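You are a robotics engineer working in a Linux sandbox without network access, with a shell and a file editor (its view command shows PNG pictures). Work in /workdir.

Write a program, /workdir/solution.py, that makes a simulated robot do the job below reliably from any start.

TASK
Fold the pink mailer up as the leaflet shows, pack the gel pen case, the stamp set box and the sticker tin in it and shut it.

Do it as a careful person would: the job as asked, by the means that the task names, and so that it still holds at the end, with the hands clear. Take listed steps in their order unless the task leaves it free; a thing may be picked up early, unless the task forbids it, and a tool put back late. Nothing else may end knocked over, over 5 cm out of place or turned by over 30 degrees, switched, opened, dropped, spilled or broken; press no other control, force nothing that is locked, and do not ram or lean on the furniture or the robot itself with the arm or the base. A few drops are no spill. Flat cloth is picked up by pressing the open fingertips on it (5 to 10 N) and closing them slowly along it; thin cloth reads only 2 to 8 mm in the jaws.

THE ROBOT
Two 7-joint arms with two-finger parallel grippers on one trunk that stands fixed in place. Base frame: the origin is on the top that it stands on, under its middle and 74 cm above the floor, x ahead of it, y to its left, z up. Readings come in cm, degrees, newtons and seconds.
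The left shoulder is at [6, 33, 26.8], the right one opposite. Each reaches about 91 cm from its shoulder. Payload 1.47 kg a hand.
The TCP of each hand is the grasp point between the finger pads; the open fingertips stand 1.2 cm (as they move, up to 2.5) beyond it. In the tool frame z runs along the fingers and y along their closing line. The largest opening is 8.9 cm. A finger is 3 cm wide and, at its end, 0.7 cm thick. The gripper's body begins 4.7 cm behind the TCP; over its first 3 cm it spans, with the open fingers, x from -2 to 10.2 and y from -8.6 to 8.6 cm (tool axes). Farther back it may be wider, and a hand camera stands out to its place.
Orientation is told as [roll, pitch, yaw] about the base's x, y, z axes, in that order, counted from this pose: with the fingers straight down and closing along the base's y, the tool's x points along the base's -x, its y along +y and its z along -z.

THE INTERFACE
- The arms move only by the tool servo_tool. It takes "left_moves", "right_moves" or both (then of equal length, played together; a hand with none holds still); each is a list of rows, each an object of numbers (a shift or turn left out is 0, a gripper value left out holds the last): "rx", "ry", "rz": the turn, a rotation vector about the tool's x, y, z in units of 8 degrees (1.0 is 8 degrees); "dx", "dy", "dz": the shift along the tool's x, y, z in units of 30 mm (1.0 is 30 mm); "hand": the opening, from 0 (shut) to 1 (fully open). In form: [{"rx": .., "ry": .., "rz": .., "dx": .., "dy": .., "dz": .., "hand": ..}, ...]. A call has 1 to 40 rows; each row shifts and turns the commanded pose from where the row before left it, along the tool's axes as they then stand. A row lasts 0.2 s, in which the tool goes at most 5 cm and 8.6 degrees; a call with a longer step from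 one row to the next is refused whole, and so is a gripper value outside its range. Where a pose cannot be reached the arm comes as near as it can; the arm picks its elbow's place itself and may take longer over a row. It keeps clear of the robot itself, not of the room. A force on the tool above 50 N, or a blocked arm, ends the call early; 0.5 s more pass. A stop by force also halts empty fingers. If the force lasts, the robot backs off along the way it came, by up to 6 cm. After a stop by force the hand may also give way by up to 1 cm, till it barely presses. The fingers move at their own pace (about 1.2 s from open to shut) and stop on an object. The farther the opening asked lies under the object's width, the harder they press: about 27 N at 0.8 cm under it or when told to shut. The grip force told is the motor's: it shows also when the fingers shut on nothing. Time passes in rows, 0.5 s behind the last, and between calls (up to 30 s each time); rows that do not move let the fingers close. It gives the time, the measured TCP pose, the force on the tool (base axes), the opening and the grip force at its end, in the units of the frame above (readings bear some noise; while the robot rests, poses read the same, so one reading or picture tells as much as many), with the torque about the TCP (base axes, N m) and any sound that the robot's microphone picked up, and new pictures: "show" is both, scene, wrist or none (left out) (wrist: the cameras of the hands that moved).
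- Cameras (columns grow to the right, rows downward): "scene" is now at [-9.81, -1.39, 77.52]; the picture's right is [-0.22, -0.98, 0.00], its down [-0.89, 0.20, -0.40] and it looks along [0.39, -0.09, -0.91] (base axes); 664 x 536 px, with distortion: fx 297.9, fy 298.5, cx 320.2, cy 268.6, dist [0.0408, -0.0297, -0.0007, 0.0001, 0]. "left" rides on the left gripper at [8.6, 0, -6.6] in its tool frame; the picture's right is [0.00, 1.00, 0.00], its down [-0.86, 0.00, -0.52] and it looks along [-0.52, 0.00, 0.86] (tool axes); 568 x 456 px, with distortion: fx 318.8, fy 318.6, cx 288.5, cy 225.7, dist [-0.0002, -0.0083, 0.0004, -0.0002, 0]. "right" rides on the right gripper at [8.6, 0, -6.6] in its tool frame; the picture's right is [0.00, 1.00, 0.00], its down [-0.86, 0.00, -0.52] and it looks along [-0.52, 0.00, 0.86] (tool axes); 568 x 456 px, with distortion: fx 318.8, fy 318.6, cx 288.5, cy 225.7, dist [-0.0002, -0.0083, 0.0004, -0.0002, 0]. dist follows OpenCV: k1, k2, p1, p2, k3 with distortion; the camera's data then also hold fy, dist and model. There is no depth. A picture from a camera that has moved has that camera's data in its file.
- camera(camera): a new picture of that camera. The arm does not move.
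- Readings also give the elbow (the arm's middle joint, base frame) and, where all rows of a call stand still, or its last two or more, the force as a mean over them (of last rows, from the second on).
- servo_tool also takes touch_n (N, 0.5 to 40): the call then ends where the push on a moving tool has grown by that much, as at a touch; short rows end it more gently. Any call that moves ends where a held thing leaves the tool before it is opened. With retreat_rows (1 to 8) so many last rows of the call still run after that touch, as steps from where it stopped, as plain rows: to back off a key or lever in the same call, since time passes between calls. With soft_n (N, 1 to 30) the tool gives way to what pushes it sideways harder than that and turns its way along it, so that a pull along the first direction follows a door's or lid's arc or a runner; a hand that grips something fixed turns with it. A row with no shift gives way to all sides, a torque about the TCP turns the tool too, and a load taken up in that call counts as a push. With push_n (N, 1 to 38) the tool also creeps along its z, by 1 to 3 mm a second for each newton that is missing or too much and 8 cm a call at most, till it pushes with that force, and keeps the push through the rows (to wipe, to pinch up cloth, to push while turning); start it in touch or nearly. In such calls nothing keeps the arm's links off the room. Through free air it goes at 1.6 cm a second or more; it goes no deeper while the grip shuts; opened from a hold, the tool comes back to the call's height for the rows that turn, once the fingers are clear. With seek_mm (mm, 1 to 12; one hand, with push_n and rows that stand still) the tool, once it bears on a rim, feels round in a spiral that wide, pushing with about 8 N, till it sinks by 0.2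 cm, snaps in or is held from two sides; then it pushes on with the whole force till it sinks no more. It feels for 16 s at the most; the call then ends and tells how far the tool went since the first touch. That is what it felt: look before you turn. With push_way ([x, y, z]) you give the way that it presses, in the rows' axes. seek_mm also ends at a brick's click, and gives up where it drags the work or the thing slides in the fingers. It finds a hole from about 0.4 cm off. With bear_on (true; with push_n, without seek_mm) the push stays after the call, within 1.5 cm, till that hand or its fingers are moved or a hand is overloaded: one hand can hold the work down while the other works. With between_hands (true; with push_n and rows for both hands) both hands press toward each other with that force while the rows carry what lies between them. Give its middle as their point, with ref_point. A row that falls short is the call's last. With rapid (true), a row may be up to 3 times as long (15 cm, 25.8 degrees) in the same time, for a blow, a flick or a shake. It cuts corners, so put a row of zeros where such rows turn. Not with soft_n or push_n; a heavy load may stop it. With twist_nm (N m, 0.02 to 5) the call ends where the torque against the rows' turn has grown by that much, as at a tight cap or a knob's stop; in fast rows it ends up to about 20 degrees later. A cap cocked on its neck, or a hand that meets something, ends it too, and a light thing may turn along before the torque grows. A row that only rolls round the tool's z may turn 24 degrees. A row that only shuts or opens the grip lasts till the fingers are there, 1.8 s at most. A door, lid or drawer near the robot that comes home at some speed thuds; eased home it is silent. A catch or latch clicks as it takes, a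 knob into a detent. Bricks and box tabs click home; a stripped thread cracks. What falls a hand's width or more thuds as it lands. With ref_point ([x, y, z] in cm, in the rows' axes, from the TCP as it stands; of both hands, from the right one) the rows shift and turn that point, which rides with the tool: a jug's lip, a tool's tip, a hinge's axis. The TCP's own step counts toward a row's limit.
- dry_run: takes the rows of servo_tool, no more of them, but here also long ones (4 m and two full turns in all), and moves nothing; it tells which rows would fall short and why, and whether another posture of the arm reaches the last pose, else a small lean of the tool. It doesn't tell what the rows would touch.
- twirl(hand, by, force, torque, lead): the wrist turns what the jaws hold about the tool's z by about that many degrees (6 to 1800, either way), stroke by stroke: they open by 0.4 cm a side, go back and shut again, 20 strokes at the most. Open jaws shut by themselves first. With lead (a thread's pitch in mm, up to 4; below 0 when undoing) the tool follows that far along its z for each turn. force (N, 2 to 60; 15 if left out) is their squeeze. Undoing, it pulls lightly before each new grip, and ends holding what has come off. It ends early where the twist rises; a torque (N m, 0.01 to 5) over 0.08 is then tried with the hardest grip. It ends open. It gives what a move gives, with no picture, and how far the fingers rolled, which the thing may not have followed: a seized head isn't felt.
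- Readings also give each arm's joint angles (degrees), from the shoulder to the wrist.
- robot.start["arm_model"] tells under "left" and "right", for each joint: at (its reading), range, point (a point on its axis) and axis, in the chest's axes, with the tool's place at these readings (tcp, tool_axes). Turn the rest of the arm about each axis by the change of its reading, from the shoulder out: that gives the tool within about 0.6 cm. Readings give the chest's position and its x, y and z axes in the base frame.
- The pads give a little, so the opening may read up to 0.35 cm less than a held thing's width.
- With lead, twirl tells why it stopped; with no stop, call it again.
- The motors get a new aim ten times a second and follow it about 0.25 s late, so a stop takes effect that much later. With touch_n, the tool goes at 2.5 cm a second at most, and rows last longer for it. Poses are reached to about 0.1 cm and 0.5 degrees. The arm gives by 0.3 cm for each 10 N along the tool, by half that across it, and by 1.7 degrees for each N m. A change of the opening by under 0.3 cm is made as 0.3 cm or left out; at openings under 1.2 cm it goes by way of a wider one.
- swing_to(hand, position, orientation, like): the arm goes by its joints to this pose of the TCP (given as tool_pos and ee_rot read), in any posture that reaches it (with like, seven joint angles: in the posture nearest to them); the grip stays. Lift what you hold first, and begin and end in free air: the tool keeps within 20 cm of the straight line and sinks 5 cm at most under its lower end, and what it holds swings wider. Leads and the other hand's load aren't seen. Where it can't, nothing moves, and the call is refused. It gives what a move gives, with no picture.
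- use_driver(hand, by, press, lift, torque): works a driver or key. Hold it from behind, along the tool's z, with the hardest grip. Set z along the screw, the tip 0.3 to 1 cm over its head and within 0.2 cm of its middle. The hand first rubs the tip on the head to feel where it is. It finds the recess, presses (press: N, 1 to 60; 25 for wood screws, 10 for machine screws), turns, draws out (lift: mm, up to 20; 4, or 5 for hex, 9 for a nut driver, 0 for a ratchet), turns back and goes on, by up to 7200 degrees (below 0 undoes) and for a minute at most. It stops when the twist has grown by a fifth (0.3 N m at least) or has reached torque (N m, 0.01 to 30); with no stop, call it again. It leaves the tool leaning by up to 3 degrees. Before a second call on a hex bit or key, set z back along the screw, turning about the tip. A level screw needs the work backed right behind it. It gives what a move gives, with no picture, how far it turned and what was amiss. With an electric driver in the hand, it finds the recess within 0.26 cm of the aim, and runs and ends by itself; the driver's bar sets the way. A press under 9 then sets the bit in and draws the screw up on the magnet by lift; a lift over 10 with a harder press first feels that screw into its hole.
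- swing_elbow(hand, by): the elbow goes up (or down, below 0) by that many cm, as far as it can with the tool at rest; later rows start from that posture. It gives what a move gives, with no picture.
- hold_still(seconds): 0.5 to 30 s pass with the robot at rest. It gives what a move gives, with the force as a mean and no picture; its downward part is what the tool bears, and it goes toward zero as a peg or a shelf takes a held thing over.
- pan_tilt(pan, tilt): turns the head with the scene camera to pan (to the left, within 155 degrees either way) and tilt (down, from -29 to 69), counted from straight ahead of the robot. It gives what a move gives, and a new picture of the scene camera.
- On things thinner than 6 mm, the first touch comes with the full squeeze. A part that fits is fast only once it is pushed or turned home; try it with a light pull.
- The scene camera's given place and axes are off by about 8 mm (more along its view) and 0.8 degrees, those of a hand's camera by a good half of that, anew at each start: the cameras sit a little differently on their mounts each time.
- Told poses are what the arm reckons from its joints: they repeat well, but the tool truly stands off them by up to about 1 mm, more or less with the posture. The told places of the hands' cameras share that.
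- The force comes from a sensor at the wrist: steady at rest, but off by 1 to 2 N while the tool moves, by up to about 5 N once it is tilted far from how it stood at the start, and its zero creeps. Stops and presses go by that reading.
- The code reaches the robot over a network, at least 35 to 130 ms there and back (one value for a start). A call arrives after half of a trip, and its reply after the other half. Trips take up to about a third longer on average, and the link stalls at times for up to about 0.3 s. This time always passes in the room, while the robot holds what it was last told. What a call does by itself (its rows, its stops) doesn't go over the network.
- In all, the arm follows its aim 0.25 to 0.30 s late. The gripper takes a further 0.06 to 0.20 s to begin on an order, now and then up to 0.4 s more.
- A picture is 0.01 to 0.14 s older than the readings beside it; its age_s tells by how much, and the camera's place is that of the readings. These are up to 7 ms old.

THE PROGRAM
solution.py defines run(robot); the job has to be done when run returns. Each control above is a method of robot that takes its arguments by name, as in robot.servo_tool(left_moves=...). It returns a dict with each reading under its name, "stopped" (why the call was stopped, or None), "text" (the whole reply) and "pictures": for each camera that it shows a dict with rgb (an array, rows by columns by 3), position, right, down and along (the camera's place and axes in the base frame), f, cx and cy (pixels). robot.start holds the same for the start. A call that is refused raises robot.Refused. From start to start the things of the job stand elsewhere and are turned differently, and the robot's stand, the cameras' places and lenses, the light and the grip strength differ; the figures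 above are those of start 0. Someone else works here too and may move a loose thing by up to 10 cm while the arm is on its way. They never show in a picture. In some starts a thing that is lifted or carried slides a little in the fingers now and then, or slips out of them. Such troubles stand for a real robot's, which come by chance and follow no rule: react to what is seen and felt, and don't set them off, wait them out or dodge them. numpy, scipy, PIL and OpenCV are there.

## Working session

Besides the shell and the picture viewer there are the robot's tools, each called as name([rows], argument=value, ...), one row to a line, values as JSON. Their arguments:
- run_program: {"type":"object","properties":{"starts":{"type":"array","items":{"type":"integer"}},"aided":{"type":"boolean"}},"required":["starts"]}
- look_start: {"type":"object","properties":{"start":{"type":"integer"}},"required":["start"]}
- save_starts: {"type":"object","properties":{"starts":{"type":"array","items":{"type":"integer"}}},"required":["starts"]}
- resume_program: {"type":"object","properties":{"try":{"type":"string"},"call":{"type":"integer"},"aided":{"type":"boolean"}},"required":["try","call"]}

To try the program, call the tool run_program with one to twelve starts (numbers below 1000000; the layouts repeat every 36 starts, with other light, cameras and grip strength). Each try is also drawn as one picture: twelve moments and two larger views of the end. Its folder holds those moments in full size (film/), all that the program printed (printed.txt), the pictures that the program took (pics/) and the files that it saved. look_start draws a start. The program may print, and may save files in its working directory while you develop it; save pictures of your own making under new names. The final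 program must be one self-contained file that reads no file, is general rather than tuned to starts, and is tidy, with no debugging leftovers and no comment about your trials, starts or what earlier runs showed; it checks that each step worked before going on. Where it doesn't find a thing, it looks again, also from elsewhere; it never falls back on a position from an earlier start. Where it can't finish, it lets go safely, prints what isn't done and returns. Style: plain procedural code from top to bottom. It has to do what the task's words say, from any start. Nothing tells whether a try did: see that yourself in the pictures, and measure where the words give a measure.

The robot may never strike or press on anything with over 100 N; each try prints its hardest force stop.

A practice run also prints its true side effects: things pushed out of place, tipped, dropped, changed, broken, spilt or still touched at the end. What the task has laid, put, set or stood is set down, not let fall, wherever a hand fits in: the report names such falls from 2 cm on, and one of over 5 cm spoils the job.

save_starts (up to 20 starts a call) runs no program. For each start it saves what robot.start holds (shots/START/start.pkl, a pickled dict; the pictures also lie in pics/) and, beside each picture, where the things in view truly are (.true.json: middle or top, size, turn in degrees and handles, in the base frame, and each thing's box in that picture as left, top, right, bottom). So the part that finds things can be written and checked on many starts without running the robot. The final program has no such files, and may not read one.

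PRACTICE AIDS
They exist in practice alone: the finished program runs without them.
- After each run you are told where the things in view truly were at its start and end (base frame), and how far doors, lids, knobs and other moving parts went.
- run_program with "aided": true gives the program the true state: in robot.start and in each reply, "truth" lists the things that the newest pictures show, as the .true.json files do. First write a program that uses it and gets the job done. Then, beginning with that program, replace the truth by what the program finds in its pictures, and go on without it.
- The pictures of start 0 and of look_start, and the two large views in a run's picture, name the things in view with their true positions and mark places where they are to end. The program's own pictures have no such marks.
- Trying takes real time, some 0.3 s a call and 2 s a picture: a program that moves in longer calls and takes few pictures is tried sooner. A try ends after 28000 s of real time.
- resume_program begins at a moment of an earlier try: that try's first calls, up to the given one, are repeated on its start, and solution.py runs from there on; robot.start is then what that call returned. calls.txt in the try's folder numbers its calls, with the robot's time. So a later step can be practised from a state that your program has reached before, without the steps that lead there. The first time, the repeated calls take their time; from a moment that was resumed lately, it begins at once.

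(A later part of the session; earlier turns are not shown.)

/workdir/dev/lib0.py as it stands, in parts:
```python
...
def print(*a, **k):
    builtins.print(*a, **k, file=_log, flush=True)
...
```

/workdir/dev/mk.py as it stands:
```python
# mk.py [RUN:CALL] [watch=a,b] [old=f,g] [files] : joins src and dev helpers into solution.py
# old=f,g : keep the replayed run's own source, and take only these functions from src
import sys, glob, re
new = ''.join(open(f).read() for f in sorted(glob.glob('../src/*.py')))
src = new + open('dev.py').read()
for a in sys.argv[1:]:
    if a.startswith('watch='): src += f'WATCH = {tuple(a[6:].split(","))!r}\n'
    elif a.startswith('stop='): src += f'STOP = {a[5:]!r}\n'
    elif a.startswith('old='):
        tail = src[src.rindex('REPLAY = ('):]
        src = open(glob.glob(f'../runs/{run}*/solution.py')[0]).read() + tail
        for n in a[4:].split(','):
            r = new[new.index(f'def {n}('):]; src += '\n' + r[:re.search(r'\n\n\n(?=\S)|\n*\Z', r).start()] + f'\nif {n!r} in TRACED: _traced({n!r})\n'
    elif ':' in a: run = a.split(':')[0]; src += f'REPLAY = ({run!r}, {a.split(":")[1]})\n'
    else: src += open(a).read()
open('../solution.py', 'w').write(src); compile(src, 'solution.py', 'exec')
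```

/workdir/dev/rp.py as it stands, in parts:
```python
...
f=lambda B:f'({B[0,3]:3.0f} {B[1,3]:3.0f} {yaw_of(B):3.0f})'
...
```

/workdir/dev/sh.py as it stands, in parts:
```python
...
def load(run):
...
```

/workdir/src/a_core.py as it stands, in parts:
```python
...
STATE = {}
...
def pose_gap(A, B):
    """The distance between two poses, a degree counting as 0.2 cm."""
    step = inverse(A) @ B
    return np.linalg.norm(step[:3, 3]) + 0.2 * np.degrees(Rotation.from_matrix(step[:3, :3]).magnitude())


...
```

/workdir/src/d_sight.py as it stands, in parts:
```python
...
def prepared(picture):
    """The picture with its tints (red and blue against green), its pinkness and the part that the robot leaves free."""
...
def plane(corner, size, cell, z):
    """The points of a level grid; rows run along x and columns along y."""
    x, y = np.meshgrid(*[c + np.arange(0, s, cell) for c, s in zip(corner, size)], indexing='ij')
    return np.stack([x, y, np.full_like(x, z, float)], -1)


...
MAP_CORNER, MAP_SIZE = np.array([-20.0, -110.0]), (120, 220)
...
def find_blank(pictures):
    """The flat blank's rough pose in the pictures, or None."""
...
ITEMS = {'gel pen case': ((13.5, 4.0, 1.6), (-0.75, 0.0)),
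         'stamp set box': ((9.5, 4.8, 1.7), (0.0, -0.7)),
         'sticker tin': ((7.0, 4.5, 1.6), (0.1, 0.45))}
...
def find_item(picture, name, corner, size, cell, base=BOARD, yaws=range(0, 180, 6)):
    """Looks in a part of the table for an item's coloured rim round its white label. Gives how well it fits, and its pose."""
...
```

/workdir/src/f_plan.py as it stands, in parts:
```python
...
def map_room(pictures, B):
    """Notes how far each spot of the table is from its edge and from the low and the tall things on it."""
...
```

```bash
cd /workdir/dev; python3 mk.py; cat > q32.py <<'E'
# the survey under more or less light
from rp import *
S=pickle.load(open('/tmp/surv4.pkl','rb')); R=pickle.load(open('/tmp/rooms_new.pkl','rb'))
cells=plane(MAP_CORNER,MAP_SIZE,1.0,0.0); W=(cells[...,0]>12)&(cells[...,0]<65)&(np.abs(cells[...,1])<70)
rng=np.random.default_rng(1); by={}
for st in R: by[st%36]=st
for l in sorted(by):
    st=by[l]; r0,B0,I0=R[st]; rgbs=[cv2.imdecode(np.frombuffer(s['png'],np.uint8),1).astype(float) for s in S[st]]
    top=np.percentile(rgbs[0].mean(-1),85)
    for want in (245,95):
        g=want/top*rng.uniform(.95,1.05,3)
        curve=lambda v:np.where(v<200,v,200+55*np.tanh((v-200)/55))
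        P=[prepared(dict(s,rgb=curve(r*g).astype(np.uint8))) for s,r in zip(S[st],rgbs)]
        fits={n:max((find_item(p,n,MAP_CORNER,MAP_SIZE,0.4) for p in P[:2]),key=lambda f:f[0]) for n in ITEMS}
        B=find_blank(P); STATE['items']=I0; map_room(P,B0); r=STATE['room']
        print(st,round(top),want,[f'{f:.2f}/{np.linalg.norm((I-I0[n])[:2,3]):.0f}' for n,(f,I) in fits.items()],None if B is None else round(pose_gap(B,B0),1),
              'tall',np.sum(W&(r0['tall']<0)),np.sum(W&(r['tall']<0)),'low',np.sum(r0['low']<0),np.sum(r['low']<0),'table',np.abs(r['table']-r0['table'])[W].max().round(1),flush=True)
E
cp -r ../src /tmp/src_q32; nohup python3 q32.py > /tmp/q32.txt 2>&1 &
sleep 3
```

```text
(no output)
```

run_program(starts=[551,587,121709,589386,568,557,565,563,559,546,553,561], aided=true)

```text
start 551: the program ran to its end; ended at 860 s after 654 calls; force stops 0; side effects: order board was pushed out of place; order box left front ear is still touched; order box flap is still touched; order box left back ear is still touched; picture: runs/118_start551/film.png
truly, at the start (base frame, cm): pink mailer middle [17.5, -16.4, 0.2], turned 45.0 degrees; gel pen case middle [42.1, 3.7, 1.4], turned 155.0 degrees; pink mailer inside top [17.2, -16.1, 0.3], turned 45.0 degrees; stamp set box middle [45.7, 11.4, 1.5], turned 155.0 degrees; sticker tin middle [49.2, 19.1, 1.4], turned 155.0 degrees; order board middle [45.7, 11.4, 0.3], turned 155.0 degrees; pink mailer right front ear middle [32.2, -14.4, 0.2], turned to -0.0 degrees (shut 90.0, open 0.0); pink mailer front wall middle [23.9, -22.9, 0.2], turned to 0.0 degrees (shut 90.0, open 0.0); pink mailer right outer wall middle [26.7, -7.3, 0.2], turned to -0.0 degrees (shut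 90.0, open 0.0); pink mailer right inner wall middle [31.9, -2.1, 0.2], turned to 0.0 degrees (shut 90.0, open 0.0); pink mailer right wall top middle [29.3, -4.7, 0.2], turned to 0.0 degrees (shut 90.0, open 0.0); pink mailer left front ear middle [15.5, -31.1, 0.2], turned to -0.0 degrees (shut 90.0, open 0.0); burnisher middle [71.1, 26.5, 1.2], turned 49.0 degrees; caddy middle [63.3, 40.0, 1.8], turned 45.0 degrees; pink mailer right back ear middle [19.5, -1.7, 0.2], turned to 0.0 degrees (shut 90.0, open 0.0); pink mailer left outer wall middle [8.3, -25.6, 0.2], turned to -0.0 degrees (shut 90.0, open 0.0)
truly, at the end (base frame, cm): pink mailer middle [29.6, 28.8, 0.2], turned 87.0 degrees; gel pen case middle [43.8, 15.6, 1.4], turned 129.0 degrees; pink mailer inside top [29.2, 28.8, 0.3], turned 87.0 degrees; stamp set box middle [51.3, 20.3, 1.5], turned 129.0 degrees; sticker tin middle [57.9, 25.6, 1.4], turned 129.0 degrees; pink mailer left front ear middle [32.7, 19.5, 3.7], turned to 93.3 degrees (shut 90.0, open 0.0); pink mailer left back ear middle [24.3, 20.0, 4.1], turned to 93.6 degrees (shut 90.0, open 0.0); pink mailer left outer wall middle [28.8, 15.9, 0.2], turned to 0.0 degrees (shut 90.0, open 0.0); pink mailer left wall top middle [28.6, 12.2, 0.2], turned to 0.7 degrees (shut 90.0, open 0.0); pink mailer front wall middle [35.8, 28.4, 3.4], turned to 81.9 degrees (shut 90.0, open 0.0); pink mailer back wall middle [22.4, 29.2, 3.2], turned to 65.3 degrees (shut 90.0, open 0.0); pink mailer left inner wall middle [28.4, 8.6, 0.2], turned to 0.6 degrees (shut 90.0, open 0.0); pink mailer left lid wing middle [18.8, 18.7, 11.7], turned to 22.7 degrees (shut 90.0, open 0.0); pink mailer lid middle [18.5, 29.4, 11.3], turned to -1.8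 degrees (shut 90.0, open 0.0); pink mailer right front ear middle [33.7, 37.7, 3.7], turned to 92.1 degrees (shut 90.0, open 0.0); pink mailer right back ear middle [22.9, 41.0, 2.9], turned to -6.9 degrees (shut 90.0, open 0.0)
truly, parts that move: pink mailer right front ear turns from 90 (shut) to 0 (open) degrees: -0 at the start, -0 to 162.5 on the way, 92.1 at the end; pink mailer front wall turns from 90 (shut) to 0 (open) degrees: 0 at the start, -29.6 to 96.6 on the way, 81.9 at the end; pink mailer right outer wall turns from 90 (shut) to 0 (open) degrees: -0 at the start, -1.1 to 1.9 on the way, 0.5 at the end; pink mailer right inner wall turns from 90 (shut) to 0 (open) degrees: 0 at the start, 0 to 0.2 on the way, 0 at the end; pink mailer right wall top turns from 90 (shut) to 0 (open) degrees: 0 at the start, 0 to 0.3 on the way, 0.1 at the end; pink mailer left front ear turns from 90 (shut) to 0 (open) degrees: -0 at the start, -0 to 167.4 on the way, 93.3 at the end; pink mailer right back ear turns from 90 (shut) to 0 (open) degrees: 0 at the start, -6.9 to 0.7 on the way, -6.9 at the end; pink mailer left outer wall turns from 90 (shut) to 0 (open) degrees: -0 at the start, -30.7 to 0.8 on the way, 0 at the end
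dev stop

start 587: the program ran to its end; ended at 248 s after 140 calls; force stops 0; side effects: pressed on wally- with the arm or base; picture: runs/118_start587/film.png
truly, at the start (base frame, cm): pink mailer middle [17.5, -16.4, 0.2], turned 45.0 degrees; gel pen case middle [42.1, 3.7, 1.4], turned 155.0 degrees; pink mailer inside top [17.2, -16.1, 0.3], turned 45.0 degrees; stamp set box middle [45.7, 11.4, 1.5], turned 155.0 degrees; sticker tin middle [49.2, 19.1, 1.4], turned 155.0 degrees; order board middle [45.7, 11.4, 0.3], turned 155.0 degrees; pink mailer right front ear middle [32.2, -14.4, 0.2], turned to -0.0 degrees (shut 90.0, open 0.0); pink mailer front wall middle [23.9, -22.9, 0.2], turned to 0.0 degrees (shut 90.0, open 0.0); pink mailer right outer wall middle [26.7, -7.3, 0.2], turned to -0.0 degrees (shut 90.0, open 0.0); pink mailer right wall top middle [29.3, -4.7, 0.2], turned to 0.0 degrees (shut 90.0, open 0.0); pink mailer right inner wall middle [31.9, -2.1, 0.2], turned to 0.0 degrees (shut 90.0, open 0.0); pink mailer left front ear middle [15.5, -31.1, 0.2], turned to -0.0 degrees (shut 90.0, open 0.0); pink mailer right back ear middle [19.5, -1.7, 0.2], turned to 0.0 degrees (shut 90.0, open 0.0); burnisher middle [71.1, 26.5, 1.2], turned 49.0 degrees; caddy middle [63.3, 40.0, 1.8], turned 45.0 degrees; pink mailer back wall middle [11.1, -10.0, 0.2], turned to -0.0 degrees (shut 90.0, open 0.0)
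truly, at the end (base frame, cm): pink mailer middle [22.2, 0.3, 2.0], turned 116.0 degrees; gel pen case middle [41.4, 5.7, 1.4], turned 150.0 degrees; pink mailer inside top [21.8, 0.1, 2.0], turned 116.0 degrees; stamp set box middle [45.6, 13.1, 1.5], turned 150.0 degrees; sticker tin middle [49.9, 20.4, 1.4], turned 150.0 degrees; pink mailer front wall middle [28.2, 3.2, 6.8], turned to 49.8 degrees (shut 90.0, open 0.0); pink mailer right front ear middle [23.1, 13.8, 6.7], turned to 0.1 degrees (shut 90.0, open 0.0); pink mailer left front ear middle [33.3, -7.5, 6.7], turned to 0.3 degrees (shut 90.0, open 0.0); pink mailer right wall top middle [15.0, 15.3, 2.0], turned to 0.0 degrees (shut 90.0, open 0.0); pink mailer right inner wall middle [13.4, 18.5, 2.0], turned to 0.0 degrees (shut 90.0, open 0.0); pink mailer right outer wall middle [16.6, 11.9, 2.0], turned to 0.2 degrees (shut 90.0, open 0.0); pink mailer left outer wall middle [27.8, -11.4, 2.0], turned to 0.8 degrees (shut 90.0, open 0.0); pink mailer left wall top middle [29.3, -14.7, 2.1], turned to -0.0 degrees (shut 90.0, open 0.0); pink mailer left inner wall middle [30.9, -18.0, 2.1], turned to -0.0 degrees (shut 90.0, open 0.0); pink mailer right back ear middle [9.2, 7.2, 0.3], turned to 0.4 degrees (shut 90.0, open 0.0); pink mailer back wall middle [14.2, -3.5, 0.2], turned to 18.9 degrees (shut 90.0, open 0.0)
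truly, parts that move: pink mailer right front ear turns from 90 (shut) to 0 (open) degrees: -0 at the start, -0 to 0.1 on the way, 0.1 at the end; pink mailer front wall turns from 90 (shut) to 0 (open) degrees: 0 at the start, -9.1 to 89.1 on the way, 49.8 at the end; pink mailer right outer wall turns from 90 (shut) to 0 (open) degrees: -0 at the start, -0.4 to 1 on the way, 0.2 at the end; pink mailer right wall top turns from 90 (shut) to 0 (open) degrees: 0 at the start, 0 to 0.1 on the way, 0 at the end; pink mailer right inner wall turns from 90 (shut) to 0 (open) degrees: 0 at the start, 0 to 0 on the way, 0 at the end; pink mailer left front ear turns from 90 (shut) to 0 (open) degrees: -0 at the start, -0 to 0.4 on the way, 0.3 at the end; pink mailer right back ear turns from 90 (shut) to 0 (open) degrees: 0 at the start, 0 to 0.4 on the way, 0.4 at the end; pink mailer back wall turns from 90 (shut) to 0 (open) degrees: -0 at the start, -0 to 104.4 on the way, 18.9 at the end
Not done: folding the mailer, packing it, shutting it; the left hand could not get to its place.

start 121709: the program ran to its end; ended at 546 s after 308 calls; force stops 0; side effects: none; picture: runs/118_start121709/film.png
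truly, at the start (base frame, cm): pink mailer middle [27.9, -53.2, 0.2], turned 76.0 degrees; gel pen case middle [40.6, -8.1, 1.4], turned -77.0 degrees; stamp set box middle [32.3, -10.0, 1.5], turned -77.0 degrees; sticker tin middle [24.0, -11.9, 1.4], turned -77.0 degrees; pink mailer right front ear middle [39.4, -43.8, 0.2], turned to -0.0 degrees (shut 90.0, open 0.0); pink mailer front wall middle [36.7, -55.3, 0.2], turned to 0.0 degrees (shut 90.0, open 0.0); pink mailer right outer wall middle [31.0, -40.6, 0.2], turned to -0.0 degrees (shut 90.0, open 0.0); pink mailer right wall top middle [31.8, -37.0, 0.2], turned to 0.0 degrees (shut 90.0, open 0.0); order board middle [32.3, -10.0, 0.3], turned -77.0 degrees; pink mailer right inner wall middle [32.7, -33.5, 0.2], turned to 0.0 degrees (shut 90.0, open 0.0); pink mailer left front ear middle [33.8, -66.7, 0.2], turned to -0.0 degrees (shut 90.0, open 0.0); burnisher middle [41.5, 19.0, 1.2], turned 94.0 degrees; pink mailer left outer wall middle [24.9, -65.7, 0.2], turned to -0.0 degrees (shut 90.0, open 0.0); pink mailer left inner wall middle [23.1, -72.8, 0.2], turned to 0.0 degrees (shut 90.0, open 0.0); pink mailer right lid wing middle [12.9, -38.3, 0.2], turned to 0.0 degrees (shut 90.0, open 0.0); pink mailer lid middle [10.4, -48.9, 0.2], turned to -0.0 degrees (shut 90.0, open 0.0)
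truly, at the end (base frame, cm): pink mailer middle [33.9, -40.5, 0.2], turned 96.0 degrees; gel pen case middle [35.0, -40.7, 1.1], turned -84.0 degrees; stamp set box middle [34.3, -40.4, 2.8], turned -83.0 degrees; sticker tin middle [33.9, -40.5, 4.4], turned -84.0 degrees; pink mailer right wall top middle [32.9, -31.3, 6.9], turned to 84.3 degrees (shut 90.0, open 0.0); pink mailer right lid wing middle [32.8, -32.4, 4.3], turned to 94.8 degrees (shut 90.0, open 0.0); pink mailer lid middle [33.7, -40.6, 6.8], turned to 91.0 degrees (shut 90.0, open 0.0); pink mailer right inner wall middle [32.9, -31.7, 3.6], turned to 95.1 degrees (shut 90.0, open 0.0); pink mailer right outer wall middle [32.8, -31.0, 3.5], turned to 89.6 degrees (shut 90.0, open 0.0); pink mailer left wall top middle [34.9, -49.8, 6.9], turned to 80.9 degrees (shut 90.0, open 0.0); pink mailer tuck flap middle [39.3, -39.9, 3.8], turned to 88.6 degrees (shut 90.0, open 0.0); pink mailer back wall middle [28.1, -41.2, 3.5], turned to 89.4 degrees (shut 90.0, open 0.0); pink mailer front wall middle [39.6, -39.9, 3.5], turned to 90.3 degrees (shut 90.0, open 0.0); pink mailer left outer wall middle [35.0, -50.1, 3.5], turned to 89.7 degrees (shut 90.0, open 0.0); pink mailer left lid wing middle [34.6, -48.6, 4.4], turned to 97.9 degrees (shut 90.0, open 0.0); pink mailer left inner wall middle [34.9, -49.4, 3.7], turned to 98.4 degrees (shut 90.0, open 0.0)
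truly, parts that move: pink mailer right front ear turns from 90 (shut) to 0 (open) degrees: -0 at the start, -0 to 163.7 on the way, 89.5 at the end; pink mailer front wall turns from 90 (shut) to 0 (open) degrees: 0 at the start, -43.9 to 91 on the way, 90.3 at the end; pink mailer right outer wall turns from 90 (shut) to 0 (open) degrees: -0 at the start, -1.7 to 90.5 on the way, 89.6 at the end; pink mailer right wall top turns from 90 (shut) to 0 (open) degrees: 0 at the start, 0 to 84.6 on the way, 84.3 at the end; pink mailer right inner wall turns from 90 (shut) to 0 (open) degrees: 0 at the start, 0 to 109.5 on the way, 95.1 at the end; pink mailer left front ear turns from 90 (shut) to 0 (open) degrees: -0 at the start, -0 to 164.1 on the way, 89.5 at the end; pink mailer left outer wall turns from 90 (shut) to 0 (open) degrees: -0 at the start, -1.8 to 90 on the way, 89.7 at the end; pink mailer left inner wall turns from 90 (shut) to 0 (open) degrees: 0 at the start, 0 to 109 on the way, 98.4 at the end
Done: the mailer is folded, packed and shut.

start 589386: the program ran to its end; ended at 351 s after 197 calls; force stops 0; side effects: none; picture: runs/118_start589386/film.png
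truly, at the start (base frame, cm): pink mailer middle [35.4, -51.0, 0.2], turned 59.0 degrees; gel pen case middle [18.0, -21.5, 1.4], turned -175.0 degrees; pink mailer inside top [35.1, -50.8, 0.3], turned 59.0 degrees; stamp set box middle [17.2, -13.0, 1.5], turned -175.0 degrees; sticker tin middle [16.5, -4.6, 1.4], turned -175.0 degrees; pink mailer back wall middle [27.6, -46.3, 0.2], turned to -0.0 degrees (shut 90.0, open 0.0); pink mailer right back ear middle [33.8, -36.2, 0.2], turned to 0.0 degrees (shut 90.0, open 0.0); pink mailer right outer wall middle [42.1, -39.8, 0.2], turned to -0.0 degrees (shut 90.0, open 0.0); pink mailer right wall top middle [43.9, -36.7, 0.2], turned to -0.0 degrees (shut 90.0, open 0.0); pink mailer lid middle [19.9, -41.7, 0.2], turned to -0.0 degrees (shut 90.0, open 0.0); pink mailer front wall middle [43.2, -55.6, 0.2], turned to 0.0 degrees (shut 90.0, open 0.0); pink mailer right lid wing middle [25.5, -32.3, 0.2], turned to 0.0 degrees (shut 90.0, open 0.0); pink mailer right front ear middle [49.2, -45.4, 0.2], turned to -0.0 degrees (shut 90.0, open 0.0); pink mailer left back ear middle [21.7, -56.5, 0.2], turned to 0.0 degrees (shut 90.0, open 0.0); pink mailer left outer wall middle [28.8, -62.1, 0.2], turned to -0.0 degrees (shut 90.0, open 0.0); pink mailer right inner wall middle [45.8, -33.6, 0.2], turned to 0.0 degrees (shut 90.0, open 0.0)
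truly, at the end (base frame, cm): pink mailer middle [40.3, -35.5, 2.8], turned 110.0 degrees; gel pen case middle [15.9, -22.1, 1.4], turned -173.0 degrees; pink mailer inside top [39.9, -35.7, 2.8], turned 110.0 degrees; stamp set box middle [17.2, -13.0, 1.5], turned -175.0 degrees; sticker tin middle [16.5, -4.6, 1.4], turned -175.0 degrees; pink mailer right front ear middle [42.5, -22.3, 8.3], turned to -1.3 degrees (shut 90.0, open 0.0); pink mailer right wall top middle [34.8, -19.9, 2.6], turned to 0.9 degrees (shut 90.0, open 0.0); pink mailer right inner wall middle [33.7, -16.4, 2.5], turned to 0.7 degrees (shut 90.0, open 0.0); pink mailer right outer wall middle [36.0, -23.4, 2.8], turned to -4.2 degrees (shut 90.0, open 0.0); pink mailer front wall middle [46.5, -33.4, 8.3], turned to 41.7 degrees (shut 90.0, open 0.0); pink mailer right back ear middle [28.4, -27.3, 0.6], turned to 1.3 degrees (shut 90.0, open 0.0); pink mailer left front ear middle [50.6, -44.5, 7.9], turned to -1.4 degrees (shut 90.0, open 0.0); order board middle [17.2, -13.0, 0.3], turned -175.0 degrees; pink mailer back wall middle [32.3, -38.5, 0.4], turned to 25.2 degrees (shut 90.0, open 0.0); pink mailer right lid wing middle [20.1, -31.2, 0.6], turned to 0.7 degrees (shut 90.0, open 0.0); pink mailer left outer wall middle [44.8, -47.7, 2.6], turned to 0.9 degrees (shut 90.0, open 0.0)
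truly, parts that move: pink mailer back wall turns from 90 (shut) to 0 (open) degrees: -0 at the start, -0 to 130.9 on the way, 25.2 at the end; pink mailer right back ear turns from 90 (shut) to 0 (open) degrees: 0 at the start, 0 to 1.8 on the way, 1.3 at the end; pink mailer right outer wall turns from 90 (shut) to 0 (open) degrees: -0 at the start, -23.4 to 0.2 on the way, -4.2 at the end; pink mailer right wall top turns from 90 (shut) to 0 (open) degrees: -0 at the start, -1.2 to 0.9 on the way, 0.9 at the end; pink mailer lid turns from 90 (shut) to 0 (open) degrees: -0 at the start, -1.3 to 9.8 on the way, -0.9 at the end; pink mailer front wall turns from 90 (shut) to 0 (open) degrees: 0 at the start, -35.7 to 89.6 on the way, 41.7 at the end; pink mailer right lid wing turns from 90 (shut) to 0 (open) degrees: 0 at the start, -0.7 to 0.8 on the way, 0.7 at the end; pink mailer right front ear turns from 90 (shut) to 0 (open) degrees: -0 at the start, -1.5 to 0.3 on the way, -1.3 at the end
Not done: folding the mailer, packing it, shutting it; the mailer is not to be seen as it should be.

start 568: the program ran to its end; ended at 624 s after 341 calls; force stops 1, the hardest at 50 N; side effects: none; picture: runs/118_start568/film.png
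truly, at the start (base frame, cm): pink mailer middle [36.3, -36.5, 0.2], turned 127.0 degrees; gel pen case middle [31.9, -6.4, 1.4], turned -100.0 degrees; pink mailer inside top [35.9, -36.7, 0.3], turned 127.0 degrees; stamp set box middle [23.6, -4.9, 1.5], turned -100.0 degrees; sticker tin middle [15.2, -3.4, 1.4], turned -100.0 degrees; pink mailer left back ear middle [36.1, -51.3, 0.2], turned to 0.0 degrees (shut 90.0, open 0.0); pink mailer left outer wall middle [44.0, -46.9, 0.2], turned to -0.0 degrees (shut 90.0, open 0.0); pink mailer left wall top middle [46.2, -49.8, 0.2], turned to -0.0 degrees (shut 90.0, open 0.0); pink mailer left inner wall middle [48.3, -52.7, 0.2], turned to 0.0 degrees (shut 90.0, open 0.0); pink mailer left lid wing middle [28.3, -56.0, 0.2], turned to 0.0 degrees (shut 90.0, open 0.0); pink mailer right front ear middle [36.4, -21.6, 0.2], turned to -0.0 degrees (shut 90.0, open 0.0); pink mailer back wall middle [28.9, -41.9, 0.2], turned to -0.0 degrees (shut 90.0, open 0.0); pink mailer lid middle [21.8, -47.2, 0.2], turned to -0.0 degrees (shut 90.0, open 0.0); pink mailer left front ear middle [50.5, -40.6, 0.2], turned to -0.0 degrees (shut 90.0, open 0.0); order board middle [23.6, -4.9, 0.3], turned -100.0 degrees; pink mailer front wall middle [43.5, -31.0, 0.2], turned to 0.0 degrees (shut 90.0, open 0.0)
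truly, at the end (base frame, cm): pink mailer middle [42.2, -31.4, 0.2], turned 85.0 degrees; gel pen case middle [43.2, -31.1, 1.1], turned 85.0 degrees; pink mailer inside top [41.8, -31.3, 0.3], turned 85.0 degrees; stamp set box middle [42.6, -31.7, 2.8], turned -95.0 degrees; sticker tin middle [41.9, -31.5, 4.4], turned -94.0 degrees; pink mailer right wall top middle [42.9, -22.1, 6.9], turned to 86.2 degrees (shut 90.0, open 0.0); pink mailer right lid wing middle [42.6, -23.2, 4.3], turned to 96.5 degrees (shut 90.0, open 0.0); pink mailer lid middle [42.0, -31.4, 6.7], turned to 91.5 degrees (shut 90.0, open 0.0); pink mailer right inner wall middle [42.9, -22.5, 3.6], turned to 93.1 degrees (shut 90.0, open 0.0); pink mailer right outer wall middle [43.0, -21.8, 3.5], turned to 89.6 degrees (shut 90.0, open 0.0); pink mailer left wall top middle [41.4, -40.6, 6.9], turned to 90.6 degrees (shut 90.0, open 0.0); pink mailer tuck flap middle [47.6, -31.8, 3.6], turned to 88.1 degrees (shut 90.0, open 0.0); pink mailer back wall middle [36.4, -30.9, 3.5], turned to 89.8 degrees (shut 90.0, open 0.0); pink mailer front wall middle [47.9, -31.8, 3.5], turned to 90.5 degrees (shut 90.0, open 0.0); pink mailer left outer wall middle [41.4, -40.9, 3.5], turned to 89.6 degrees (shut 90.0, open 0.0); pink mailer left lid wing middle [41.3, -39.4, 4.3], turned to 99.3 degrees (shut 90.0, open 0.0)
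truly, parts that move: pink mailer left back ear turns from 90 (shut) to 0 (open) degrees: 0 at the start, -0.5 to 159.4 on the way, 89.5 at the end; pink mailer left outer wall turns from 90 (shut) to 0 (open) degrees: -0 at the start, -2.2 to 90.1 on the way, 89.6 at the end; pink mailer left wall top turns from 90 (shut) to 0 (open) degrees: -0 at the start, -0.1 to 92.6 on the way, 90.6 at the end; pink mailer left inner wall turns from 90 (shut) to 0 (open) degrees: 0 at the start, -0.1 to 109.2 on the way, 88.8 at the end; pink mailer left lid wing turns from 90 (shut) to 0 (open) degrees: 0 at the start, 0 to 172 on the way, 99.3 at the end; pink mailer right front ear turns from 90 (shut) to 0 (open) degrees: -0 at the start, -0 to 163.4 on the way, 89.5 at the end; pink mailer back wall turns from 90 (shut) to 0 (open) degrees: -0 at the start, -0 to 137.6 on the way, 89.8 at the end; pink mailer lid turns from 90 (shut) to 0 (open) degrees: -0 at the start, -41.1 to 91.5 on the way, 91.5 at the end
Done: the mailer is folded, packed and shut.

start 557: the program ran to its end; ended at 620 s after 340 calls; force stops 0; side effects: none; picture: runs/118_start557/film.png
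truly, at the start (base frame, cm): pink mailer middle [33.8, -47.5, 0.2], turned 55.0 degrees; gel pen case middle [29.9, -7.3, 1.4], turned -154.0 degrees; pink mailer inside top [33.5, -47.3, 0.3], turned 55.0 degrees; stamp set box middle [26.3, 0.3, 1.5], turned -154.0 degrees; sticker tin middle [22.6, 8.0, 1.4], turned -154.0 degrees; pink mailer back wall middle [26.3, -42.3, 0.2], turned to -0.0 degrees (shut 90.0, open 0.0); pink mailer front wall middle [41.3, -52.6, 0.2], turned to 0.0 degrees (shut 90.0, open 0.0); pink mailer left back ear middle [19.7, -52.1, 0.2], turned to 0.0 degrees (shut 90.0, open 0.0); pink mailer left outer wall middle [26.4, -58.1, 0.2], turned to -0.0 degrees (shut 90.0, open 0.0); pink mailer right back ear middle [33.1, -32.7, 0.2], turned to 0.0 degrees (shut 90.0, open 0.0); pink mailer right outer wall middle [41.2, -36.8, 0.2], turned to -0.0 degrees (shut 90.0, open 0.0); pink mailer lid middle [18.9, -37.2, 0.2], turned to -0.0 degrees (shut 90.0, open 0.0); pink mailer left wall top middle [24.3, -61.2, 0.2], turned to 0.0 degrees (shut 90.0, open 0.0); pink mailer left front ear middle [34.5, -62.3, 0.2], turned to -0.0 degrees (shut 90.0, open 0.0); pink mailer right front ear middle [47.9, -42.9, 0.2], turned to -0.0 degrees (shut 90.0, open 0.0); pink mailer right wall top middle [43.2, -33.8, 0.2], turned to 0.0 degrees (shut 90.0, open 0.0)
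truly, at the end (base frame, cm): pink mailer middle [40.8, -36.4, 0.2], turned 100.0 degrees; gel pen case middle [41.9, -36.4, 1.1], turned -80.0 degrees; stamp set box middle [41.3, -36.3, 2.8], turned -80.0 degrees; sticker tin middle [40.9, -36.5, 4.4], turned -80.0 degrees; pink mailer right wall top middle [39.2, -27.3, 6.9], turned to 83.6 degrees (shut 90.0, open 0.0); pink mailer right lid wing middle [39.2, -28.3, 4.2], turned to 94.5 degrees (shut 90.0, open 0.0); pink mailer right inner wall middle [39.3, -27.7, 3.6], turned to 95.7 degrees (shut 90.0, open 0.0); pink mailer right outer wall middle [39.2, -27.0, 3.5], turned to 89.6 degrees (shut 90.0, open 0.0); pink mailer lid middle [40.6, -36.5, 6.7], turned to 91.5 degrees (shut 90.0, open 0.0); pink mailer back wall middle [35.1, -37.4, 3.5], turned to 90.1 degrees (shut 90.0, open 0.0); pink mailer tuck flap middle [46.1, -35.5, 3.5], turned to 88.1 degrees (shut 90.0, open 0.0); pink mailer front wall middle [46.4, -35.5, 3.5], turned to 90.3 degrees (shut 90.0, open 0.0); pink mailer left wall top middle [42.3, -45.6, 6.9], turned to 81.9 degrees (shut 90.0, open 0.0); pink mailer left outer wall middle [42.4, -45.9, 3.5], turned to 89.6 degrees (shut 90.0, open 0.0); pink mailer left inner wall middle [42.3, -45.2, 3.7], turned to 97.4 degrees (shut 90.0, open 0.0); pink mailer left lid wing middle [41.9, -44.4, 4.2], turned to 99.3 degrees (shut 90.0, open 0.0)
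truly, parts that move: pink mailer back wall turns from 90 (shut) to 0 (open) degrees: -0 at the start, -0 to 137.3 on the way, 90.1 at the end; pink mailer front wall turns from 90 (shut) to 0 (open) degrees: 0 at the start, -44.3 to 91.1 on the way, 90.3 at the end; pink mailer left back ear turns from 90 (shut) to 0 (open) degrees: 0 at the start, -0.4 to 158.6 on the way, 89.5 at the end; pink mailer left outer wall turns from 90 (shut) to 0 (open) degrees: -0 at the start, -2 to 89.9 on the way, 89.6 at the end; pink mailer right back ear turns from 90 (shut) to 0 (open) degrees: 0 at the start, 0 to 159.6 on the way, 89.5 at the end; pink mailer right outer wall turns from 90 (shut) to 0 (open) degrees: -0 at the start, -0.6 to 90.4 on the way, 89.6 at the end; pink mailer lid turns from 90 (shut) to 0 (open) degrees: -0 at the start, -39.8 to 91.5 on the way, 91.5 at the end; pink mailer left wall top turns from 90 (shut) to 0 (open) degrees: 0 at the start, 0 to 81.9 on the way, 81.9 at the end
Done: the mailer is folded, packed and shut.

start 565: the program ran to its end; ended at 581 s after 338 calls; force stops 1, the hardest at 50 N; side effects: none; picture: runs/118_start565/film.png
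truly, at the start (base frame, cm): pink mailer middle [31.4, -20.0, 0.2], turned 94.0 degrees; gel pen case middle [14.9, 6.6, 1.4], turned 123.0 degrees; pink mailer inside top [31.0, -20.0, 0.3], turned 94.0 degrees; stamp set box middle [22.0, 11.2, 1.5], turned 123.0 degrees; sticker tin middle [29.1, 15.9, 1.4], turned 123.0 degrees; pink mailer left front ear middle [41.1, -31.2, 0.2], turned to -0.0 degrees (shut 90.0, open 0.0); pink mailer left outer wall middle [32.2, -32.9, 0.2], turned to -0.0 degrees (shut 90.0, open 0.0); pink mailer front wall middle [40.4, -19.4, 0.2], turned to 0.0 degrees (shut 90.0, open 0.0); pink mailer left wall top middle [32.5, -36.6, 0.2], turned to 0.0 degrees (shut 90.0, open 0.0); pink mailer left inner wall middle [32.7, -40.2, 0.2], turned to 0.0 degrees (shut 90.0, open 0.0); pink mailer left back ear middle [23.2, -32.4, 0.2], turned to 0.0 degrees (shut 90.0, open 0.0); pink mailer right inner wall middle [30.0, 0.2, 0.2], turned to 0.0 degrees (shut 90.0, open 0.0); pink mailer right wall top middle [30.3, -3.4, 0.2], turned to 0.0 degrees (shut 90.0, open 0.0); pink mailer right front ear middle [39.5, -7.6, 0.2], turned to -0.0 degrees (shut 90.0, open 0.0); pink mailer back wall middle [22.3, -20.6, 0.2], turned to -0.0 degrees (shut 90.0, open 0.0); order board middle [22.0, 11.2, 0.3], turned 123.0 degrees
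truly, at the end (base frame, cm): pink mailer middle [38.5, -22.7, 0.2], turned 92.0 degrees; gel pen case middle [39.8, -22.6, 1.1], turned 91.0 degrees; pink mailer inside top [38.1, -22.7, 0.3], turned 92.0 degrees; stamp set box middle [39.3, -22.5, 2.8], turned 92.0 degrees; sticker tin middle [38.8, -22.7, 4.4], turned 92.0 degrees; pink mailer right wall top middle [38.2, -13.4, 6.9], turned to 87.0 degrees (shut 90.0, open 0.0); pink mailer right lid wing middle [38.0, -14.5, 4.2], turned to 95.2 degrees (shut 90.0, open 0.0); pink mailer right inner wall middle [38.2, -13.8, 3.6], turned to 92.3 degrees (shut 90.0, open 0.0); pink mailer right outer wall middle [38.2, -13.1, 3.5], turned to 89.6 degrees (shut 90.0, open 0.0); pink mailer lid middle [38.4, -22.7, 6.7], turned to 91.5 degrees (shut 90.0, open 0.0); pink mailer tuck flap middle [44.0, -22.5, 3.5], turned to 88.1 degrees (shut 90.0, open 0.0); pink mailer back wall middle [32.8, -22.9, 3.5], turned to 90.1 degrees (shut 90.0, open 0.0); pink mailer front wall middle [44.3, -22.5, 3.5], turned to 90.2 degrees (shut 90.0, open 0.0); pink mailer left wall top middle [38.9, -31.9, 6.9], turned to 85.4 degrees (shut 90.0, open 0.0); pink mailer left outer wall middle [38.9, -32.3, 3.5], turned to 89.6 degrees (shut 90.0, open 0.0); pink mailer left lid wing middle [38.7, -30.9, 4.2], turned to 94.4 degrees (shut 90.0, open 0.0)
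truly, parts that move: pink mailer left front ear turns from 90 (shut) to 0 (open) degrees: -0 at the start, -0 to 164.9 on the way, 89.5 at the end; pink mailer left outer wall turns from 90 (shut) to 0 (open) degrees: -0 at the start, -2.2 to 90 on the way, 89.6 at the end; pink mailer front wall turns from 90 (shut) to 0 (open) degrees: 0 at the start, -43 to 91.1 on the way, 90.2 at the end; pink mailer left wall top turns from 90 (shut) to 0 (open) degrees: 0 at the start, -0.1 to 85.6 on the way, 85.4 at the end; pink mailer left inner wall turns from 90 (shut) to 0 (open) degrees: 0 at the start, -0.1 to 100.1 on the way, 93.9 at the end; pink mailer left back ear turns from 90 (shut) to 0 (open) degrees: 0 at the start, -0.4 to 158.8 on the way, 89.5 at the end; pink mailer right inner wall turns from 90 (shut) to 0 (open) degrees: 0 at the start, 0 to 109.6 on the way, 92.3 at the end; pink mailer right wall top turns from 90 (shut) to 0 (open) degrees: 0 at the start, 0 to 89.1 on the way, 87 at the end
Done: the mailer is folded, packed and shut.

start 563: the program ran to its end; ended at 602 s after 336 calls; force stops 0; side effects: none; picture: runs/118_start563/film.png
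truly, at the start (base frame, cm): pink mailer middle [23.2, -31.0, 0.2], turned 122.0 degrees; gel pen case middle [27.1, 6.7, 1.4], turned -155.0 degrees; pink mailer inside top [22.8, -31.2, 0.3], turned 122.0 degrees; stamp set box middle [23.6, 14.4, 1.5], turned -155.0 degrees; sticker tin middle [20.0, 22.1, 1.4], turned -155.0 degrees; pink mailer front wall middle [30.9, -26.2, 0.2], turned to 0.0 degrees (shut 90.0, open 0.0); pink mailer left front ear middle [37.1, -36.2, 0.2], turned to -0.0 degrees (shut 90.0, open 0.0); pink mailer left outer wall middle [30.1, -41.9, 0.2], turned to -0.0 degrees (shut 90.0, open 0.0); pink mailer right front ear middle [24.5, -16.2, 0.2], turned to -0.0 degrees (shut 90.0, open 0.0); pink mailer left wall top middle [32.1, -45.1, 0.2], turned to 0.0 degrees (shut 90.0, open 0.0); pink mailer left inner wall middle [34.0, -48.1, 0.2], turned to 0.0 degrees (shut 90.0, open 0.0); pink mailer right outer wall middle [16.3, -20.1, 0.2], turned to -0.0 degrees (shut 90.0, open 0.0); pink mailer back wall middle [15.5, -35.9, 0.2], turned to -0.0 degrees (shut 90.0, open 0.0); pink mailer left back ear middle [21.9, -45.8, 0.2], turned to 0.0 degrees (shut 90.0, open 0.0); pink mailer right wall top middle [14.3, -16.9, 0.2], turned to 0.0 degrees (shut 90.0, open 0.0); order board middle [23.6, 14.4, 0.3], turned -155.0 degrees
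truly, at the end (base frame, cm): pink mailer middle [38.6, -23.2, 0.2], turned 87.0 degrees; pink mailer inside top [38.2, -23.2, 0.3], turned 87.0 degrees; stamp set box middle [39.1, -23.0, 2.8], turned 88.0 degrees; sticker tin middle [38.3, -23.2, 4.4], turned -93.0 degrees; pink mailer right wall top middle [39.0, -13.9, 6.9], turned to 85.8 degrees (shut 90.0, open 0.0); pink mailer right lid wing middle [38.7, -14.9, 4.3], turned to 94.9 degrees (shut 90.0, open 0.0); pink mailer right inner wall middle [39.0, -14.3, 3.6], turned to 93.5 degrees (shut 90.0, open 0.0); pink mailer right outer wall middle [39.0, -13.6, 3.5], turned to 89.6 degrees (shut 90.0, open 0.0); pink mailer lid middle [38.4, -23.2, 6.8], turned to 91.0 degrees (shut 90.0, open 0.0); pink mailer tuck flap middle [44.0, -23.4, 3.8], turned to 88.6 degrees (shut 90.0, open 0.0); pink mailer back wall middle [32.8, -22.9, 3.5], turned to 89.4 degrees (shut 90.0, open 0.0); pink mailer front wall middle [44.3, -23.4, 3.5], turned to 90.4 degrees (shut 90.0, open 0.0); pink mailer left wall top middle [38.2, -32.4, 6.9], turned to 90.2 degrees (shut 90.0, open 0.0); pink mailer left outer wall middle [38.1, -32.8, 3.5], turned to 89.6 degrees (shut 90.0, open 0.0); pink mailer left lid wing middle [38.0, -31.3, 4.4], turned to 98.4 degrees (shut 90.0, open 0.0); pink mailer left inner wall middle [38.2, -32.1, 3.6], turned to 89.2 degrees (shut 90.0, open 0.0)
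truly, parts that move: pink mailer front wall turns from 90 (shut) to 0 (open) degrees: 0 at the start, -42.2 to 91.1 on the way, 90.4 at the end; pink mailer left front ear turns from 90 (shut) to 0 (open) degrees: -0 at the start, -0 to 164.9 on the way, 89.5 at the end; pink mailer left outer wall turns from 90 (shut) to 0 (open) degrees: -0 at the start, -1.3 to 90 on the way, 89.6 at the end; pink mailer right front ear turns from 90 (shut) to 0 (open) degrees: -0 at the start, -0 to 162.5 on the way, 89.5 at the end; pink mailer left wall top turns from 90 (shut) to 0 (open) degrees: 0 at the start, -0.1 to 92.4 on the way, 90.2 at the end; pink mailer left inner wall turns from 90 (shut) to 0 (open) degrees: 0 at the start, 0 to 109.3 on the way, 89.2 at the end; pink mailer right outer wall turns from 90 (shut) to 0 (open) degrees: -0 at the start, -1.2 to 90.4 on the way, 89.6 at the end; pink mailer back wall turns from 90 (shut) to 0 (open) degrees: -0 at the start, -0 to 136.8 on the way, 89.4 at the end
Done: the mailer is folded, packed and shut.

start 559: the program ran to its end; ended at 861 s after 502 calls; force stops 2, the hardest at 57 N; side effects: order box front is still touched; picture: runs/118_start559/film.png
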